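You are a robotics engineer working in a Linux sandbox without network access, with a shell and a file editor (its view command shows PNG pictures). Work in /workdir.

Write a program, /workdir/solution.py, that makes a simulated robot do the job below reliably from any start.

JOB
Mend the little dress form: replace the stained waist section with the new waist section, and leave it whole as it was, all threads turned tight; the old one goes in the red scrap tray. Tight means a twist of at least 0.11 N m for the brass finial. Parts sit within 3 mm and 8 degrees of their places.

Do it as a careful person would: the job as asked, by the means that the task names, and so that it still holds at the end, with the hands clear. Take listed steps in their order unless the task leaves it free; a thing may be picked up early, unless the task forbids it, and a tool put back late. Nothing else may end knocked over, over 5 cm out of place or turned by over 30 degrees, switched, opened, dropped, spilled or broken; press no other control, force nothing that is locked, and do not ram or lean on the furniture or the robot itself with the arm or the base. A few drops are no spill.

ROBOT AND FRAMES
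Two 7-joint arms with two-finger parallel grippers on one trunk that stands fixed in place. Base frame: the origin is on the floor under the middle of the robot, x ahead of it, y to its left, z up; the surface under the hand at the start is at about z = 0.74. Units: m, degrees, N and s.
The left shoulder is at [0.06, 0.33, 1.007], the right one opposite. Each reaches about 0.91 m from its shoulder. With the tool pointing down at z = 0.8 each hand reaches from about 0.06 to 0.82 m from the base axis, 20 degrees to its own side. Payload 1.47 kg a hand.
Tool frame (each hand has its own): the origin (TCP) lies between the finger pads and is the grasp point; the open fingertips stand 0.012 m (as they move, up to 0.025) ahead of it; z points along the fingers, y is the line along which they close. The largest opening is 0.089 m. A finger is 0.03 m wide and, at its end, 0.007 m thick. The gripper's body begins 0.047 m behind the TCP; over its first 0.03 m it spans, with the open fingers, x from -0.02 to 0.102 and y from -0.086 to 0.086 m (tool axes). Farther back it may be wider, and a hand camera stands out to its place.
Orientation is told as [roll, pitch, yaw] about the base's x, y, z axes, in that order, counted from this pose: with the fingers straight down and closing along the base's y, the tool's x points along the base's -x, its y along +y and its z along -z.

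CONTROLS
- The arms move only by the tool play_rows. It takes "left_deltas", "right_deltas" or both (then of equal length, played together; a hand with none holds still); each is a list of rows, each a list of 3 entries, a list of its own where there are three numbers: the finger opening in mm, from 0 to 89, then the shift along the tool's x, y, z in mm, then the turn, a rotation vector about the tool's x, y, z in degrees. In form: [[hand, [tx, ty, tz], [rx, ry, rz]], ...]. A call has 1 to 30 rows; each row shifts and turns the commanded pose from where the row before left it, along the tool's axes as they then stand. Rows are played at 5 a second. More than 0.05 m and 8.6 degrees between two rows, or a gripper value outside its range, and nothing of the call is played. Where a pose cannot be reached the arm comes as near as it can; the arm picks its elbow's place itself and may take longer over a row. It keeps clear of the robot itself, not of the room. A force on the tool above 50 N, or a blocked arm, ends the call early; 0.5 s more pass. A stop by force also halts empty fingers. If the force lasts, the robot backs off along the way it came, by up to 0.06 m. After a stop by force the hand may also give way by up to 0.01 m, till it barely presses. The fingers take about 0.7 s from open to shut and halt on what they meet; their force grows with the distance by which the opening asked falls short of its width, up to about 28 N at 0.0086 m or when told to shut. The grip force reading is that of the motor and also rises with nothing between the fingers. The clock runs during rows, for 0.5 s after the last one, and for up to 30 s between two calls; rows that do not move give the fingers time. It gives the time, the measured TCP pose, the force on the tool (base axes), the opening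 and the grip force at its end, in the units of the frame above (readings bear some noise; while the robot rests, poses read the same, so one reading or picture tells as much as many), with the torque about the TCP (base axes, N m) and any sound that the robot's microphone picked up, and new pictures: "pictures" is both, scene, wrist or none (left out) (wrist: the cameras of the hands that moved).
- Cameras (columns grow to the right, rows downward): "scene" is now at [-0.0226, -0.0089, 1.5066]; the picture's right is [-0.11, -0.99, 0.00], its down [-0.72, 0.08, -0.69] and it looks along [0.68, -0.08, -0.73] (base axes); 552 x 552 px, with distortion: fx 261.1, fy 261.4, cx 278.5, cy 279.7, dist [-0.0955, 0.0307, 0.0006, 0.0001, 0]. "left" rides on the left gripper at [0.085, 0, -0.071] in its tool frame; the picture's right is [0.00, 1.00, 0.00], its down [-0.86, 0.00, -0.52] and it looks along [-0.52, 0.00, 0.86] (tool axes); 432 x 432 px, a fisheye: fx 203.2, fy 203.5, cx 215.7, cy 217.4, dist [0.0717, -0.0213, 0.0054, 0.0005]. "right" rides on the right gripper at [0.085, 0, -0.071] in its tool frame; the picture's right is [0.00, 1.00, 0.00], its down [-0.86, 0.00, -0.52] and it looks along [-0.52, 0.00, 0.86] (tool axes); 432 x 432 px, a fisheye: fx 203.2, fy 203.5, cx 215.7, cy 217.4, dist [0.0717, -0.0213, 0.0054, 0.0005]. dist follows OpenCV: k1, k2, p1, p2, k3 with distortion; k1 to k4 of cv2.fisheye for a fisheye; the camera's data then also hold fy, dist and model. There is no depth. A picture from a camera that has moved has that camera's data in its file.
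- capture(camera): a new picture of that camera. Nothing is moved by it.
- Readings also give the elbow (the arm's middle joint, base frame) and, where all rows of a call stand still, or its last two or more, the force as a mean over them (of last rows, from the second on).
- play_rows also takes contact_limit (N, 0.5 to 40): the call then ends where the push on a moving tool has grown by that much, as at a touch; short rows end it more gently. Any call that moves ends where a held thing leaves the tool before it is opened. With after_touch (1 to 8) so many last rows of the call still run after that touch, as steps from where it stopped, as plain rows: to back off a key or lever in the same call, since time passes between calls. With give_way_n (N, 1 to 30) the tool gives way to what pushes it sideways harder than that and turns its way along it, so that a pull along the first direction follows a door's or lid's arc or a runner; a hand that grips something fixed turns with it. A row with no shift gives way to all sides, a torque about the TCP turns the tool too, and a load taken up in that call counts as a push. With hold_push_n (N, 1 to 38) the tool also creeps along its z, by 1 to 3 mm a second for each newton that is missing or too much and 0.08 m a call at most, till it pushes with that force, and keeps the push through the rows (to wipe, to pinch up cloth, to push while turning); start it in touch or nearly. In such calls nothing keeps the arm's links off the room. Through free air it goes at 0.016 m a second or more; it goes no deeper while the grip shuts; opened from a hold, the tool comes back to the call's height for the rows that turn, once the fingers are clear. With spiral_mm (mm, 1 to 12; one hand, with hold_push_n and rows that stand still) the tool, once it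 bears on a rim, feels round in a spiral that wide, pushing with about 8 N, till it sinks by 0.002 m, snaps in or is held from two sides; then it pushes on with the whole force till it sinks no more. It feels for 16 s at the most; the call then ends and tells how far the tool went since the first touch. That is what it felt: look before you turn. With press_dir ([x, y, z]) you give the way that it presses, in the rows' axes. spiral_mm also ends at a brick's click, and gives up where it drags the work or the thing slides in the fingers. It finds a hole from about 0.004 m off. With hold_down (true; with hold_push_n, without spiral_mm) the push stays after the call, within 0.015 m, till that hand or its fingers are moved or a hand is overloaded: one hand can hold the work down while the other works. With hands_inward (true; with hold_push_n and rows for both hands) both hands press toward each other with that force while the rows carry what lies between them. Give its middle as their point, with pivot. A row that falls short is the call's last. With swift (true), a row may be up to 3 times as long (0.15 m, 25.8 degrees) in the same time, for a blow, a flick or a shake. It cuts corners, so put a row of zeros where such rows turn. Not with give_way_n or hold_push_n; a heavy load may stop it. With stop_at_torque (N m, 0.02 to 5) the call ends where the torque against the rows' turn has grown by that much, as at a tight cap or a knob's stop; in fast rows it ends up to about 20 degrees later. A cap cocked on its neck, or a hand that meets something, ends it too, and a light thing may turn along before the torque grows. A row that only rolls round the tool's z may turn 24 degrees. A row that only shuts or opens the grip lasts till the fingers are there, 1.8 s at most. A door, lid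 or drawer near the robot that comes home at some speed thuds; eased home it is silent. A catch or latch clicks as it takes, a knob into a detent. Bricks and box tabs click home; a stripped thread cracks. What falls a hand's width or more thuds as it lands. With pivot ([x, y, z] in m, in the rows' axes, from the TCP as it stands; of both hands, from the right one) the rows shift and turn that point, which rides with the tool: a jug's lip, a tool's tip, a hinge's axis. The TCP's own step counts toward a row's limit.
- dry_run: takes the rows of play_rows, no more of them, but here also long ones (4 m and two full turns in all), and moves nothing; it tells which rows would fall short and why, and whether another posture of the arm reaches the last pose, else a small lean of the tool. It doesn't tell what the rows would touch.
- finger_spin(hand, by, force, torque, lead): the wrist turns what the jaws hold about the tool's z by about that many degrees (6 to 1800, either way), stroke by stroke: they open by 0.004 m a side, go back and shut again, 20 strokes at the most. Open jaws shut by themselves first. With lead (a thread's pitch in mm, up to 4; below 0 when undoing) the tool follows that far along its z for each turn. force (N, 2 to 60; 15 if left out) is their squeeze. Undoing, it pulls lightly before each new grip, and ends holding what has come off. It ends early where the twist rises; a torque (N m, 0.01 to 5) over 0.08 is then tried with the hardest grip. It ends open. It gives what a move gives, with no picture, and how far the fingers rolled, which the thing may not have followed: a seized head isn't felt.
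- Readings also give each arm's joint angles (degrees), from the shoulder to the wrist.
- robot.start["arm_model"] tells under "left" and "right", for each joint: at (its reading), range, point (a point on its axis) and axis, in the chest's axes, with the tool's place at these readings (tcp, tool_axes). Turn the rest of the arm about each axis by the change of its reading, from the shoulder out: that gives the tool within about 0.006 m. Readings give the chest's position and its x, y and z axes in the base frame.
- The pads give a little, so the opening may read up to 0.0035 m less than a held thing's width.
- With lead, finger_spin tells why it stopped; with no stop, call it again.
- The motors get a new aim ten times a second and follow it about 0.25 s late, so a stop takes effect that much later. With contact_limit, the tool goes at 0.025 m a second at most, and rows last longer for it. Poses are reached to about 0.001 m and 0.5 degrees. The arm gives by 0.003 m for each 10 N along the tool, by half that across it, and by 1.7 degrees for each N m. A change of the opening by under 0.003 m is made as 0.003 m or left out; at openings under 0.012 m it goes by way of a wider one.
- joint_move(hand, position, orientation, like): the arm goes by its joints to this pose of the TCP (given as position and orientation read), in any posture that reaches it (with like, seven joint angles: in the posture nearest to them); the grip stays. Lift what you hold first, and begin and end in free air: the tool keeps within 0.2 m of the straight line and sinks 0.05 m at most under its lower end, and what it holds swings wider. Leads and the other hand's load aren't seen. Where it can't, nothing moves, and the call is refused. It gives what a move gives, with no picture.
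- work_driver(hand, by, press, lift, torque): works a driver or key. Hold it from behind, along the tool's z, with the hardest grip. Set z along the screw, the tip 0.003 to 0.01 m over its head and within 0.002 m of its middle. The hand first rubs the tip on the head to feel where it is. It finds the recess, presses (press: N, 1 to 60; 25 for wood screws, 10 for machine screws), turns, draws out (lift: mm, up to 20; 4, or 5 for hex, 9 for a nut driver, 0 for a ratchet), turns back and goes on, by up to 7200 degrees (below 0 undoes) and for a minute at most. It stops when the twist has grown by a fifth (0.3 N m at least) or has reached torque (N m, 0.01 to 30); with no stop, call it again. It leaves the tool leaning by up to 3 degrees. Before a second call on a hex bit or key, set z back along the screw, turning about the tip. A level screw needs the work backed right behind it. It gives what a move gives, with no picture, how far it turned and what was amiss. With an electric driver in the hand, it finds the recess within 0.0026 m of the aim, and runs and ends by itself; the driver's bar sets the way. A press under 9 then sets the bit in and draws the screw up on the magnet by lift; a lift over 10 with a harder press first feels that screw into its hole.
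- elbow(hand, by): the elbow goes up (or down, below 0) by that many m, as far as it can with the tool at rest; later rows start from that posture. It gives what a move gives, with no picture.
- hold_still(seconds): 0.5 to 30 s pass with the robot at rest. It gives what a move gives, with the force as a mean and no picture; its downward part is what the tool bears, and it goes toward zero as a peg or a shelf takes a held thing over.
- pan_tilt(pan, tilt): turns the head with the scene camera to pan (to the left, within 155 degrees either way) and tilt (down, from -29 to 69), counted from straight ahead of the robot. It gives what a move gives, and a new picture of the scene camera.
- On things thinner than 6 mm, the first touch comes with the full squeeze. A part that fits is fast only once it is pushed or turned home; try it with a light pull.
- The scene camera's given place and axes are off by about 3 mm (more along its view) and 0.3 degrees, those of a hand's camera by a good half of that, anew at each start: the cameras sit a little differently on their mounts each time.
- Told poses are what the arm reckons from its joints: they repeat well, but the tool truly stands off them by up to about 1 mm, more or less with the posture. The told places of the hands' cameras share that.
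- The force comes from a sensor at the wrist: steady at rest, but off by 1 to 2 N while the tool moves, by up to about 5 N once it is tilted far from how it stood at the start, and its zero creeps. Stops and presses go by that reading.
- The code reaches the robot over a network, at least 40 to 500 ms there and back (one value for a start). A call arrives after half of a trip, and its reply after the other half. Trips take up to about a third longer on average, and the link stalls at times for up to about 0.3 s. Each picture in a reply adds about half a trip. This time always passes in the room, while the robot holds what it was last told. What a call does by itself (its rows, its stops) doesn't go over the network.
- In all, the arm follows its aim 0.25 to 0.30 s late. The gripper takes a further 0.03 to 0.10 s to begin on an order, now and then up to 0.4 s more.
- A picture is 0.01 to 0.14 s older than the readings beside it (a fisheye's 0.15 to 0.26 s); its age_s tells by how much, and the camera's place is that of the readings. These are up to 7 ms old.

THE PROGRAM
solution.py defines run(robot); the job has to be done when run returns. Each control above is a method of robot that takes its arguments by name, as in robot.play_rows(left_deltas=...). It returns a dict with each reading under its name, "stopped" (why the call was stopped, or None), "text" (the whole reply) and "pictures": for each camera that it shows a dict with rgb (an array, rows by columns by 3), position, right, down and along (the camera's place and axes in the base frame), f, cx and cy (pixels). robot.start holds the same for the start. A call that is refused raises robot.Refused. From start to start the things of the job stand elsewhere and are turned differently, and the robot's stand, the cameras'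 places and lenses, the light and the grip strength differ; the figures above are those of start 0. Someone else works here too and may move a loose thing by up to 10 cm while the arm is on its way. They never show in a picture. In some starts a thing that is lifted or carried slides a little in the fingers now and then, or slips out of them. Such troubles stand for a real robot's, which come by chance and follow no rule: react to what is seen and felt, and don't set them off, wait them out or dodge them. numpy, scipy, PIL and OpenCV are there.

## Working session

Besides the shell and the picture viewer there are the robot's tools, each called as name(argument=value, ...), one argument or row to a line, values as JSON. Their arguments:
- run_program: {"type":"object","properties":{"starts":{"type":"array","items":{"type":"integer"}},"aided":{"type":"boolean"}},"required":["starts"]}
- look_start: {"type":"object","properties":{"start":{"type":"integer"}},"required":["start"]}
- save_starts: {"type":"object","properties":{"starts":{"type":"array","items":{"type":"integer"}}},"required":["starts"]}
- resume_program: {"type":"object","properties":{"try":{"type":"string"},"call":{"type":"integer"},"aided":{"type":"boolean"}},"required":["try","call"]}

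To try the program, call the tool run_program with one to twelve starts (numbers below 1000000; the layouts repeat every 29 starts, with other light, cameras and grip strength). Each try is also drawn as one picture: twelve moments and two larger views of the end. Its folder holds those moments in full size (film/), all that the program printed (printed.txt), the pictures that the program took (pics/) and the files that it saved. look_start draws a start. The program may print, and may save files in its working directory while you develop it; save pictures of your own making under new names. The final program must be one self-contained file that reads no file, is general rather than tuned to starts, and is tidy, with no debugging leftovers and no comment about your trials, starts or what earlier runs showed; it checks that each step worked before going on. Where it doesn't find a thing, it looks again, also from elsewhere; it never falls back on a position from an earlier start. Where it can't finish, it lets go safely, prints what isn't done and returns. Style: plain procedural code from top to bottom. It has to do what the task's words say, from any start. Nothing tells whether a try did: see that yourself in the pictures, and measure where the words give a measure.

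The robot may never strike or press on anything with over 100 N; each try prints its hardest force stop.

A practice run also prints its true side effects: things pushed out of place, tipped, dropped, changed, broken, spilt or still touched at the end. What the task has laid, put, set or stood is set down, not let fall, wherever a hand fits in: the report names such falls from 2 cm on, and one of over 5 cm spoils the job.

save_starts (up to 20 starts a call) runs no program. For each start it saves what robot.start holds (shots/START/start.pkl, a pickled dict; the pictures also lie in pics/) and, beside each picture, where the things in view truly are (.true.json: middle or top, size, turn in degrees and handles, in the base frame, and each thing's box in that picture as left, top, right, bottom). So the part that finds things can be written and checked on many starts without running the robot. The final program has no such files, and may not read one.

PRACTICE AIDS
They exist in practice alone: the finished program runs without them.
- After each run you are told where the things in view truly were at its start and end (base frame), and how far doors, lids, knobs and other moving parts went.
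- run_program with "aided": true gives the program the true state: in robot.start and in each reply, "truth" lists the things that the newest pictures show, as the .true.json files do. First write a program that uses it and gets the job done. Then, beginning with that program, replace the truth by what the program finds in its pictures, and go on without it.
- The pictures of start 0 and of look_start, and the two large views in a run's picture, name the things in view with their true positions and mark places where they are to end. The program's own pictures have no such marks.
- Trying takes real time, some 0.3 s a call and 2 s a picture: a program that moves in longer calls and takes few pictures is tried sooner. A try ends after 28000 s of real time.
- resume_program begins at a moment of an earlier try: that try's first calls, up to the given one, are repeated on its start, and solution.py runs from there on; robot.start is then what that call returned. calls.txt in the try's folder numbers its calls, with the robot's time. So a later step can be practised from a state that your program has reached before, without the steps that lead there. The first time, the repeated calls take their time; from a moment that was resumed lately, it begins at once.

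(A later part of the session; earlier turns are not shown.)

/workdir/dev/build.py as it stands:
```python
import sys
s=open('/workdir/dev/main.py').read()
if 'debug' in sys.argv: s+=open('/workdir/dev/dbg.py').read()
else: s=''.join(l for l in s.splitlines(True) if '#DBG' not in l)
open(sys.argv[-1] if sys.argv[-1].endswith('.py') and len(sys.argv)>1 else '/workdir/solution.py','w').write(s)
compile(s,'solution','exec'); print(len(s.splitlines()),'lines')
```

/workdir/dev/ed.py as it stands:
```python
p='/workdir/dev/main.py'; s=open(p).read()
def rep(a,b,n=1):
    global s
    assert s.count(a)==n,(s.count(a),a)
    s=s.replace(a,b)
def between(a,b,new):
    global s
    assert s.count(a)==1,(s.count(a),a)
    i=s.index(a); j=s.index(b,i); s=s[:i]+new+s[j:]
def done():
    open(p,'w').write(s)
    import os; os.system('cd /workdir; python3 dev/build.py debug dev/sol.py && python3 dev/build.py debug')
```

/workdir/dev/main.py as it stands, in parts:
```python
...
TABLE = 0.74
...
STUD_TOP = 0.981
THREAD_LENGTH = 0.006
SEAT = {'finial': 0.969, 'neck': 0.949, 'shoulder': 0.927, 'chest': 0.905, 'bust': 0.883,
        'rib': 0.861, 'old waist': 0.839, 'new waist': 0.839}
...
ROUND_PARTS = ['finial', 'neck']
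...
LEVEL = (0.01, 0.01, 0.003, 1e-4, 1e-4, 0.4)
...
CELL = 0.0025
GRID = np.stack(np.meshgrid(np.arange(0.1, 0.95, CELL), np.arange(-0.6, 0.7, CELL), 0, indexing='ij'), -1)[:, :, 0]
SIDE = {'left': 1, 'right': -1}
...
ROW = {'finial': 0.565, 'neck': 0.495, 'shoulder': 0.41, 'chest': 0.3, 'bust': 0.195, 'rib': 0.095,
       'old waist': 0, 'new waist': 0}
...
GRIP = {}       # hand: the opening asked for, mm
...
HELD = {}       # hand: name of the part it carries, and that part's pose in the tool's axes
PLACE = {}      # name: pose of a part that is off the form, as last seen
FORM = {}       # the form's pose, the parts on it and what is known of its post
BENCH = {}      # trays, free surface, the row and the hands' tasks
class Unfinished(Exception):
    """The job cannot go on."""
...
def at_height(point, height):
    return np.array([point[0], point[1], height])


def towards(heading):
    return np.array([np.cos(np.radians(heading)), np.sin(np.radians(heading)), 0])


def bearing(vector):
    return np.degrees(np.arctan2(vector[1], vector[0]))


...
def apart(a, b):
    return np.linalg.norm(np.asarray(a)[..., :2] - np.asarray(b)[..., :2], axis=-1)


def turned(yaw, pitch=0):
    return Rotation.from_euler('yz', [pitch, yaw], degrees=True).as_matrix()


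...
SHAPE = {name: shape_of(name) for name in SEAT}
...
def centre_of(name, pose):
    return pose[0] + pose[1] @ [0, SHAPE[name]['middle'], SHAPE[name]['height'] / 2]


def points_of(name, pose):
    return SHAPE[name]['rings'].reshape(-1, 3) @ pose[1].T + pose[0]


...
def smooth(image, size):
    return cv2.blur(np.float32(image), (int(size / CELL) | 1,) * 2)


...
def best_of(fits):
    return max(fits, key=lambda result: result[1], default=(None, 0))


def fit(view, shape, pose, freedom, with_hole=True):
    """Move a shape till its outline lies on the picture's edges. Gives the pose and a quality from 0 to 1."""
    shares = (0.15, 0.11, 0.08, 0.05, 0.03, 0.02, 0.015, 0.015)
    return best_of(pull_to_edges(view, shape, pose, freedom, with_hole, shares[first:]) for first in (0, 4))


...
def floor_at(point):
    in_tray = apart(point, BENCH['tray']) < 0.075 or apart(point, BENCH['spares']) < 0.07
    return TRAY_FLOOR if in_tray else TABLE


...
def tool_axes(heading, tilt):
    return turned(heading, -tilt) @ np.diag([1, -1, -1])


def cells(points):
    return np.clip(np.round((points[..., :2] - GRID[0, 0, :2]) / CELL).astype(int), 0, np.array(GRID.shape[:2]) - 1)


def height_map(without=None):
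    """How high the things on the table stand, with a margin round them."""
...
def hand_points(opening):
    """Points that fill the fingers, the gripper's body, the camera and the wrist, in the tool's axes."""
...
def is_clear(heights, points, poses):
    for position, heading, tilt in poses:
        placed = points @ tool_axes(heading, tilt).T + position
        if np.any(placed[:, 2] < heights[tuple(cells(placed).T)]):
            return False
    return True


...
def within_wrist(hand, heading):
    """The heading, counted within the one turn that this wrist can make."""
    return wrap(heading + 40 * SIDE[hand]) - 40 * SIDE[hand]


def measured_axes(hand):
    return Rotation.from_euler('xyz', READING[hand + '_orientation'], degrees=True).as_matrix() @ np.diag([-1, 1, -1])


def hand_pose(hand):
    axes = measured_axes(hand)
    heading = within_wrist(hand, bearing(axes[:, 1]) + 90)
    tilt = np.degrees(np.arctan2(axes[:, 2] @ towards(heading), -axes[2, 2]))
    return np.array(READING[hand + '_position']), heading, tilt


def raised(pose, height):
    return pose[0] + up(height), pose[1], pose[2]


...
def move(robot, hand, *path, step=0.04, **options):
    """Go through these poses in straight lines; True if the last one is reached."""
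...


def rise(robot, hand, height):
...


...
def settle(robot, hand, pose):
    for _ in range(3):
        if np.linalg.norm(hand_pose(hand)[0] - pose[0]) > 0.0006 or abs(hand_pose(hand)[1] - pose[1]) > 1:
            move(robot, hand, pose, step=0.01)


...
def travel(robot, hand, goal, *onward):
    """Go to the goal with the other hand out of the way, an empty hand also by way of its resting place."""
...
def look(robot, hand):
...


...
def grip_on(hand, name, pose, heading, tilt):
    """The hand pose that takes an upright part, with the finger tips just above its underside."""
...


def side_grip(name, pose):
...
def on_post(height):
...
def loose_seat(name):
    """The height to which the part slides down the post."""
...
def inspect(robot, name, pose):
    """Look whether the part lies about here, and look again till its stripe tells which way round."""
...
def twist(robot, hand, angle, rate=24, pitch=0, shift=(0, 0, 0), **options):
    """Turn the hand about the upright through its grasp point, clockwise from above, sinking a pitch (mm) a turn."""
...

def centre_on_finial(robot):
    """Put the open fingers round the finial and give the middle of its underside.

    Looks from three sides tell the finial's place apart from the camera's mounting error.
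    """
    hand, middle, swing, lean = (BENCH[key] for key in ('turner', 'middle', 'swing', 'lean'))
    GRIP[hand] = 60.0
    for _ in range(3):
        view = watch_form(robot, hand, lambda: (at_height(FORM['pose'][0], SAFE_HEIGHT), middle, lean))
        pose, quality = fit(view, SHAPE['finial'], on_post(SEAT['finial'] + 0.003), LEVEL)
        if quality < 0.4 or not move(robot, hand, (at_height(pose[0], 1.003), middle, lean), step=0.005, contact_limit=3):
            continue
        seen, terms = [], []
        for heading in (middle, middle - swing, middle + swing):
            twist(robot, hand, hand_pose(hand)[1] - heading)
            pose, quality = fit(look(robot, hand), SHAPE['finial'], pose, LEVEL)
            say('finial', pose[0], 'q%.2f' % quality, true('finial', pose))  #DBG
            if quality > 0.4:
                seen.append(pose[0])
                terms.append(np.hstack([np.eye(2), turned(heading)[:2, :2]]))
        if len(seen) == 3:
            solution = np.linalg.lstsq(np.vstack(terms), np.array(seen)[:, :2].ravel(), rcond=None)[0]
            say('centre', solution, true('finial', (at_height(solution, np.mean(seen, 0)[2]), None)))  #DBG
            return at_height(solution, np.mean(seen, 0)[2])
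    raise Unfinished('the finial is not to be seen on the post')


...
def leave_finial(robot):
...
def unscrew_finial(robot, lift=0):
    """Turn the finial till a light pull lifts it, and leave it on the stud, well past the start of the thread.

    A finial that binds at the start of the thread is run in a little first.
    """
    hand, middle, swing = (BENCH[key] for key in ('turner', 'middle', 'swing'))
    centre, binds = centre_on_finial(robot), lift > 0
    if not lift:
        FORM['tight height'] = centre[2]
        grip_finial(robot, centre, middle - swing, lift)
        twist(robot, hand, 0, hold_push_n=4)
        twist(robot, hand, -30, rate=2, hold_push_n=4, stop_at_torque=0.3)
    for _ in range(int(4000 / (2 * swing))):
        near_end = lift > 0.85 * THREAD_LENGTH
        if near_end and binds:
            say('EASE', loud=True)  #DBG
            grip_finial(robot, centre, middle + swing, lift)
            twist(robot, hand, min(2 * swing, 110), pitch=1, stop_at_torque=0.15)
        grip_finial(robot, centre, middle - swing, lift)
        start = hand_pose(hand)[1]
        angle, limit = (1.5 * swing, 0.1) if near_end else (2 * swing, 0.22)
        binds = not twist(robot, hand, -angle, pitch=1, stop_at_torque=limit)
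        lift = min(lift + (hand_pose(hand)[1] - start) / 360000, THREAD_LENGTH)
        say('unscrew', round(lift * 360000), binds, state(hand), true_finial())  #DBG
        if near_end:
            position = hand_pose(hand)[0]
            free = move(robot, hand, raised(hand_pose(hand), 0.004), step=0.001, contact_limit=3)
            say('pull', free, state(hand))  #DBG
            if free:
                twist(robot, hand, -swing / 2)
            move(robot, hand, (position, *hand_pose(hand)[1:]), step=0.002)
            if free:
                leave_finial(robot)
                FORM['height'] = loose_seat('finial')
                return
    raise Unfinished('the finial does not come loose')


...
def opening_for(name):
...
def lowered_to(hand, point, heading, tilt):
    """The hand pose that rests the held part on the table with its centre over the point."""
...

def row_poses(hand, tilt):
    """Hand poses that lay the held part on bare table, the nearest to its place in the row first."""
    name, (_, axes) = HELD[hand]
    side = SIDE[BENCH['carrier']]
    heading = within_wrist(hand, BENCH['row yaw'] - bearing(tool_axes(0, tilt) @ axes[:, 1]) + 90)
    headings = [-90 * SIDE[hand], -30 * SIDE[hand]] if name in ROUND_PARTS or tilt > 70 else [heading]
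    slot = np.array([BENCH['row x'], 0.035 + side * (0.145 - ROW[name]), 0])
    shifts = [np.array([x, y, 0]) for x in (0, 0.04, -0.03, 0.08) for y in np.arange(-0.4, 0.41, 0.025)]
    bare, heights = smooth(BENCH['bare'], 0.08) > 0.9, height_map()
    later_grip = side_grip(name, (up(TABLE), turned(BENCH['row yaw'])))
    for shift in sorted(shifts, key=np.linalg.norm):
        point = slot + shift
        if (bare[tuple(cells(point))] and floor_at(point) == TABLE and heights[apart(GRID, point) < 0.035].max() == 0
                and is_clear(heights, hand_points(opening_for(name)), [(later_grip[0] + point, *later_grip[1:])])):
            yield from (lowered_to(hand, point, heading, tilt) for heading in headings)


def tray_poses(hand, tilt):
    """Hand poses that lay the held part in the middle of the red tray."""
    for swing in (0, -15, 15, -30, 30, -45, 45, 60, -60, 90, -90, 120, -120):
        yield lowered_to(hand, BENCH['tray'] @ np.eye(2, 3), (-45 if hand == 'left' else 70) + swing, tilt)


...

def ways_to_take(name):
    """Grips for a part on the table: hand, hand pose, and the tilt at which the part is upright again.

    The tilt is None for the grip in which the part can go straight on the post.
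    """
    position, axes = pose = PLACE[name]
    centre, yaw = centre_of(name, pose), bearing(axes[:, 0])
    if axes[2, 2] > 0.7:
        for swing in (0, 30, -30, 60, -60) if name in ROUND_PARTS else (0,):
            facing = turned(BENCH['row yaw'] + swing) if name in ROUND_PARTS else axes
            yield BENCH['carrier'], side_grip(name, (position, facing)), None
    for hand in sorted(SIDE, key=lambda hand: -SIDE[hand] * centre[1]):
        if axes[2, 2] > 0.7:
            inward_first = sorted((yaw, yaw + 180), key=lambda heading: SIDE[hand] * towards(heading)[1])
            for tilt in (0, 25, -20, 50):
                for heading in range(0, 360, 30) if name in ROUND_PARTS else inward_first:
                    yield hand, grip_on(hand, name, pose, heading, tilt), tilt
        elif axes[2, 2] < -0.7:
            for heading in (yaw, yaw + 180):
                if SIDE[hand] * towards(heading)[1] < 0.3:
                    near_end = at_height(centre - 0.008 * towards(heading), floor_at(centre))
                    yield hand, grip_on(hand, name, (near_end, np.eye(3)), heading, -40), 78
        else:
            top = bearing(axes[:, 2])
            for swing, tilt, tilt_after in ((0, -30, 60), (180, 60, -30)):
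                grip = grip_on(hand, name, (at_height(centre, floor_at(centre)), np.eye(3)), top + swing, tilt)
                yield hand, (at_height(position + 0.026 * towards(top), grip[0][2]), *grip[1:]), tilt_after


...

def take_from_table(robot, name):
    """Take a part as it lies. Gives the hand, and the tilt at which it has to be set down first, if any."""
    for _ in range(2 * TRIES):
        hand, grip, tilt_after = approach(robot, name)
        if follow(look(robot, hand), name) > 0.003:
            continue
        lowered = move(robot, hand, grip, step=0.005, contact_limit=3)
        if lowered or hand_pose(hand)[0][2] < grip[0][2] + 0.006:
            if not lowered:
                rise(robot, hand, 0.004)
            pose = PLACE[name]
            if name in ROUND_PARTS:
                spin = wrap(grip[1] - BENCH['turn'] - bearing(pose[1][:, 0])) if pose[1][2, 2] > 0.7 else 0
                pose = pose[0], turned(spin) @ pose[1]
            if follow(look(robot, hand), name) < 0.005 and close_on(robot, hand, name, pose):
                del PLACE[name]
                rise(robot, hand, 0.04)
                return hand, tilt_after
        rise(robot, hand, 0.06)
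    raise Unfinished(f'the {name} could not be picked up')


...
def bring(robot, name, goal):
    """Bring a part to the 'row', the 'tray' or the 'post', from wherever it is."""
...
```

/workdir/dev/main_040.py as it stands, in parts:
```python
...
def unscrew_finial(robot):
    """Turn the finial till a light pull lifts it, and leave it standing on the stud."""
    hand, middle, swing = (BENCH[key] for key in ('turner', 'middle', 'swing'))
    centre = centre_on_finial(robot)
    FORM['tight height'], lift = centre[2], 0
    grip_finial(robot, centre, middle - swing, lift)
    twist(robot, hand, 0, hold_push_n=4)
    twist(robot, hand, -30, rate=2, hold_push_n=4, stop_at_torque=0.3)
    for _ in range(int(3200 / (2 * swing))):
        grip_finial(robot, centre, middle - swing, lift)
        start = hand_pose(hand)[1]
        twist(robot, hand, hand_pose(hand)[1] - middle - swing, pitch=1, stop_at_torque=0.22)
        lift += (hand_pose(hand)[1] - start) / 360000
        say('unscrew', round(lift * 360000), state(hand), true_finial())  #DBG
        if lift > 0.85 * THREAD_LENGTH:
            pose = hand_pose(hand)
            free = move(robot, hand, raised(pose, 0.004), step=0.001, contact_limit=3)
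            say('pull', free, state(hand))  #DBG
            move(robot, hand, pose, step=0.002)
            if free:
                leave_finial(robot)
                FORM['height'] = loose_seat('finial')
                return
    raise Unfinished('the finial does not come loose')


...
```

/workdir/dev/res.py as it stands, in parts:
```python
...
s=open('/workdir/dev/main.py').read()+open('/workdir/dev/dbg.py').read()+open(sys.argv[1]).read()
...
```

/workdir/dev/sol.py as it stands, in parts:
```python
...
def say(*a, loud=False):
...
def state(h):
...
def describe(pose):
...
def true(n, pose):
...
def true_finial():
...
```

View /workdir/tmp/v.png

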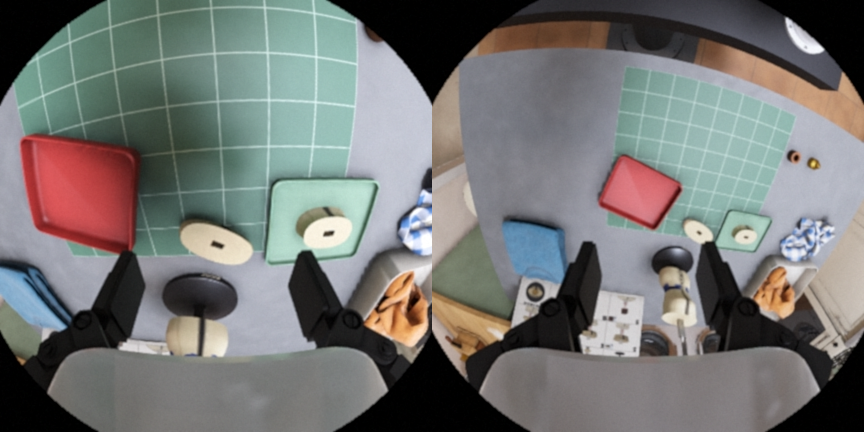

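```bash
cd /workdir && cat > dev/p5.py <<'EOF'
import ed
from ed import *
# --- unscrewing: plain strokes, short pull
rep('''    """Turn the finial till a light pull lifts it, and leave it on the stud, well past the start of the thread.

    A finial that binds at the start of the thread is run in a little first.
    """''','''    """Turn the finial till a light pull lifts it, and leave it standing on the stud.

    A finial that binds at the start of the thread is run in a little first.
    """''')
between("        angle, limit = (1.5 * swing, 0.1)", "    raise Unfinished('the finial does not come loose')", '''        binds = not twist(robot, hand, -2 * swing, pitch=1, stop_at_torque=0.1 if near_end else 0.22)
        lift = min(lift + (hand_pose(hand)[1] - start) / 360000, THREAD_LENGTH)
        say('unscrew', round(lift * 360000), binds, state(hand), true_finial())  #DBG
        if lift > 0.85 * THREAD_LENGTH:
            pose = hand_pose(hand)
            free = move(robot, hand, raised(pose, 0.0025), step=0.001, contact_limit=3)
            say('pull', free, state(hand))  #DBG
            move(robot, hand, pose, step=0.002)
            if free:
                leave_finial(robot)
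                FORM['height'] = loose_seat('finial')
                return
''')
rep('''    for _ in range(3):
        start = hand_pose(hand)[0][2]
        if move(robot, hand, raised(grip, STUD_TOP + 0.008 - height), step=0.005, contact_limit=7):
''','''    pull = 4 if HELD[hand][0] == 'finial' else 7
    for _ in range(3):
        start = hand_pose(hand)[0][2]
        if move(robot, hand, raised(grip, STUD_TOP + 0.008 - height), step=0.005, contact_limit=pull):
''')
# --- finial fit from several starts
rep('''def centre_on_finial(robot):''','''def see_finial(view, near):
    starts = [near] + [near + 0.008 * towards(way) for way in range(0, 360, 60)]
    pose, quality = best_of(fit(view, SHAPE['finial'], (start, np.eye(3)), LEVEL) for start in starts)
    say('finial', pose[0], 'q%.2f' % quality, true('finial', pose))  #DBG
    return pose[0] if quality > 0.4 else None


def centre_on_finial(robot):''')
between("        pose, quality = fit(view, SHAPE['finial'], on_post(SEAT['finial'] + 0.003), LEVEL)", "    raise Unfinished('the finial is not to be seen on the post')", '''        near = see_finial(view, on_post(SEAT['finial'] + 0.003)[0])
        if near is None or not move(robot, hand, (at_height(near, 1.003), middle, lean), step=0.005, contact_limit=3):
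            continue
        seen, terms = [], []
        for heading in (middle, middle - swing, middle + swing):
            twist(robot, hand, hand_pose(hand)[1] - heading)
            seen.append(see_finial(look(robot, hand), near))
            terms.append(np.hstack([np.eye(2), turned(heading)[:2, :2]]))
        if all(place is not None for place in seen):
            solution = np.linalg.lstsq(np.vstack(terms), np.array(seen)[:, :2].ravel(), rcond=None)[0]
            say('centre', solution, true('finial', (at_height(solution, np.mean(seen, 0)[2]), None)))  #DBG
            return at_height(solution, np.mean(seen, 0)[2])
''')
# --- turning grips, as-is grips, dragging
between('def row_poses(hand, tilt):', 'def tray_poses(', '''def nearer_hand_first(point):
    return sorted(SIDE, key=lambda hand: -SIDE[hand] * point[1])


def as_if_upright(name, pose):
    """A stand-in for a part that lies upside down or on its side: where to grip it, and the heading of that grip."""
    position, axes = pose
    if abs(axes[2, 2]) > 0.7:
        middle, heading = centre_of(name, pose), bearing(axes[:, 0])
    else:
        middle, heading = position + axes[:, 2] * 0.009, bearing(axes[:, 2])
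    return at_height(middle, floor_at(middle)), heading


def turning_grips(name, pose):
    """Grips that bring a fallen part upright: hand, hand pose, and the tilt at which it is to be set down."""
    middle, way = as_if_upright(name, pose)
    for hand in nearer_hand_first(middle):
        if pose[1][2, 2] < -0.7:
            for heading in (way, way + 180):
                if SIDE[hand] * towards(heading)[1] < 0.3:
                    yield hand, grip_on(hand, name, (middle - 0.008 * towards(heading), np.eye(3)), heading, -40), 78
        else:
            for swing, tilt, tilt_after in ((0, -30, 60), (180, 60, -30)):
                position, *angles = grip_on(hand, name, (middle, np.eye(3)), way + swing, tilt)
                yield hand, (at_height(middle + 0.017 * towards(way), position[2]), *angles), tilt_after


def ways_to_take(name, pose):
    """Grips for a part on the table, the best first: hand, hand pose, and the tilt at which it is to be set down.

    The tilt is None for the grip in which the part can go straight on the post.
    """
    upright = pose[1][2, 2] > 0.7
    if upright:
        for swing in (0, 30, -30, 60, -60) if name in ROUND_PARTS else (0,):
            facing = turned(BENCH['row yaw'] + swing) if name in ROUND_PARTS else pose[1]
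            yield BENCH['carrier'], side_grip(name, (pose[0], facing)), None
    else:
        yield from turning_grips(name, pose)
    middle, way = as_if_upright(name, pose)
    headings = range(0, 360, 30) if name in ROUND_PARTS and abs(pose[1][2, 2]) > 0.7 else (way, way + 180)
    for hand in nearer_hand_first(middle):
        for tilt in (0, 25, -20, 50):
            for heading in sorted(headings, key=lambda heading: SIDE[hand] * towards(heading)[1]):
                yield hand, grip_on(hand, name, pose if upright else (middle, np.eye(3)), heading, tilt), tilt


def has_room(heights, name, point, axes):
    """Whether a part that is laid here, turned like this, can be taken again with the grip that it then needs."""
    if axes[2, 2] > 0.3:
        grips = [side_grip(name, (at_height(point, TABLE), turned(BENCH['row yaw'])))]
    else:
        grips = [grip for hand, grip, _ in turning_grips(name, (point, axes)) if SIDE[hand] * point[1] > -0.05]
    return any(is_clear(heights, hand_points(opening_for(name)), [grip]) for grip in grips)


def row_poses(hand, tilt):
    """Hand poses that lay the held part on bare table, the nearest to its place in the row first."""
    name, (_, axes) = HELD[hand]
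    side = SIDE[BENCH['carrier']]
    heading = within_wrist(hand, BENCH['row yaw'] - bearing(tool_axes(0, tilt) @ axes[:, 1]) + 90)
    headings = [-90 * SIDE[hand], -30 * SIDE[hand]] if name in ROUND_PARTS or tilt > 70 else [heading]
    slot = np.array([BENCH['row x'], 0.035 + side * (0.145 - ROW[name]), 0])
    shifts = [np.array([x, y, 0]) for x in (0, 0.04, -0.03, 0.08) for y in np.arange(-0.6, 0.61, 0.025)]
    bare, heights = smooth(BENCH['bare'], 0.08) > 0.9, height_map()
    for shift in sorted(shifts, key=np.linalg.norm):
        point = slot + shift
        if bare[tuple(cells(point))] and floor_at(point) == TABLE and heights[apart(GRID, point) < 0.035].max() == 0:
            yield from (lowered_to(hand, point, heading, tilt) for heading in headings
                        if has_room(heights, name, point, tool_axes(heading, tilt) @ axes))


''')
i=ed.s.index('def ways_to_take(name):'); j=ed.s.index('def take_from_table(')
ed.s=ed.s[:i]+'''def drag_clear(robot, name):
    """Draw a part out of a tight corner towards the most room, with the shut fingers pressed on its top."""
    heights, centre = height_map(without=name), centre_of(name, PLACE[name])
    free = (heights == 0) & BENCH['top'] & (apart(GRID, BENCH['spares']) > 0.08)
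    room = np.minimum(cv2.distanceTransform(np.uint8(free), cv2.DIST_L2, 5) * CELL, 0.05)
    room += 0.3 * np.minimum(apart(GRID, FORM['pose'][0]), 0.2) - 0.05 * GRID[..., 0]
    way = max((towards(way) for way in range(0, 360, 15)),
              key=lambda way: room[tuple(cells(centre + np.outer([0.03, 0.06, 0.09], way)).T)].sum())
    top = at_height(centre, points_of(name, PLACE[name])[:, 2].max()), np.eye(3)
    for hand in nearer_hand_first(centre):
        for tilt, heading in ((tilt, heading) for tilt in (25, 50, 0, -20) for heading in range(0, 360, 30)):
            GRIP[hand] = 0.0
            start = grip_on(hand, name, top, heading, tilt)
            end = start[0] + 0.08 * way, *start[1:]
            if is_clear(heights, hand_points(30), [start, end]) and travel(robot, hand, raised(start, 0.03), start, end):
                move(robot, hand, raised(start, -0.01), step=0.004, contact_limit=2.5)
                move(robot, hand, (at_height(end[0], hand_pose(hand)[0][2]), *end[1:]), step=0.005,
                     hold_push_n=3, press_dir=(-measured_axes(hand)[2]).tolist())
                say('DRAG', name, start, way, state(hand), loud=True)  #DBG
                rise(robot, hand, 0.06)
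                if not inspect(robot, name, (PLACE[name][0] + 0.05 * way, PLACE[name][1])):
                    raise Lost
                return
    raise Unfinished(f'the {name} lies where no hand can take it')


def approach(robot, name):
    """Take a hand over the part, for the first grip that is free and in reach."""
    for _ in range(3):
        heights, points = height_map(without=name), hand_points(opening_for(name))
        for hand, grip, tilt_after in ways_to_take(name, PLACE[name]):
            GRIP[hand] = opening_for(name)
            if is_clear(heights, points, [grip]) and travel(robot, hand, raised(grip, 0.06), grip):
                say('take', name, hand, grip, tilt_after)  #DBG
                return hand, grip, tilt_after
        drag_clear(robot, name)
    raise Unfinished(f'the {name} does not get out of its corner')


'''+ed.s[j:]
done()
EOF
cd dev && cp main.py main_048.py && python3 p5.py && cd .. && cat > dev/x9.py <<'EOF'

def go(robot):
    PLACE['shoulder'] = (np.array([0.5974, 0.2064, 0.7607]), turned(60, 180))
    bring(robot, 'shoulder', 'row')
    print(describe(PLACE['shoulder']), true('shoulder', PLACE['shoulder']))
EOF
python3 dev/res.py dev/x9.py 048_start102:387
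```

```text
1447 lines
1447 lines
048_start102 t 386.8 call ['230', '386.8', 's', 'play_rows']
```

```bash
cd /workdir; cat dev/x9.py; wc -l dev/main.py; cat dev/res.py; cat dev/build.py; ls
```

```text
def go(robot):
    PLACE['shoulder'] = (np.array([0.5974, 0.2064, 0.7607]), turned(60, 180))
    bring(robot, 'shoulder', 'row')
    print(describe(PLACE['shoulder']), true('shoulder', PLACE['shoulder']))
1410 dev/main.py
"""python3 dev/res.py script.py RUN:T [RUN:T ...]  -> solution.py that restores the program state at that moment (chosen by robot.start t) and runs script's go(robot)"""
import sys,pickle,base64,zlib
states={}
for a in sys.argv[2:]:
    run,t=a.split(':'); D=pickle.load(open(f'/workdir/runs/{run}/log.pkl','rb'))
    i=min(range(len(D['log'])),key=lambda i:abs(D['log'][i]['now']['t']-float(t))); e=D['log'][i]
    calls=[l.split() for l in open(f'/workdir/runs/{run}/calls.txt') if l[0].isdigit()]
    c=min(calls,key=lambda l:abs(float(l[1])-e['now']['t']))
    states[e['now']['t']]=dict({k:e[k] for k in('lens','held','place','form','truth')},bench=D['bench'],grip=e.get('grip'))
    print(run,'t',e['now']['t'],'call',c)
s=open('/workdir/dev/main.py').read()+open('/workdir/dev/dbg.py').read()+open(sys.argv[1]).read()
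s+='''
import base64,zlib
def run(robot):
    st=pickle.loads(zlib.decompress(base64.b64decode(%r)))
    e=st[min(st,key=lambda t:abs(t-robot.start['t']))]
    READING.update(robot.start)
    for d,k in((LENS,'lens'),(HELD,'held'),(PLACE,'place'),(FORM,'form'),(BENCH,'bench'),(_TRUTH,'truth')): d.update(e[k])
    GRIP.update(e['grip'] or {h:(max(SHAPE[HELD[h][0]]['width']-16,13) if h in HELD else gap(h)) for h in SIDE})
    BENCH.setdefault('knocks',0)
    try: go(robot)
    except Exception: say('CRASH',traceback.format_exc()); print(traceback.format_exc()[-400:])
    close_log()
'''%base64.b64encode(zlib.compress(pickle.dumps(states)))
open('/workdir/solution.py','w').write(s)
import sys
s=open('/workdir/dev/main.py').read()
if 'debug' in sys.argv: s+=open('/workdir/dev/dbg.py').read()
else: s=''.join(l for l in s.splitlines(True) if '#DBG' not in l)
open(sys.argv[-1] if sys.argv[-1].endswith('.py') and len(sys.argv)>1 else '/workdir/solution.py','w').write(s)
compile(s,'solution','exec'); print(len(s.splitlines()),'lines')
__pycache__
dev
pics
runs
shots
solution.py
start0
tmp
```

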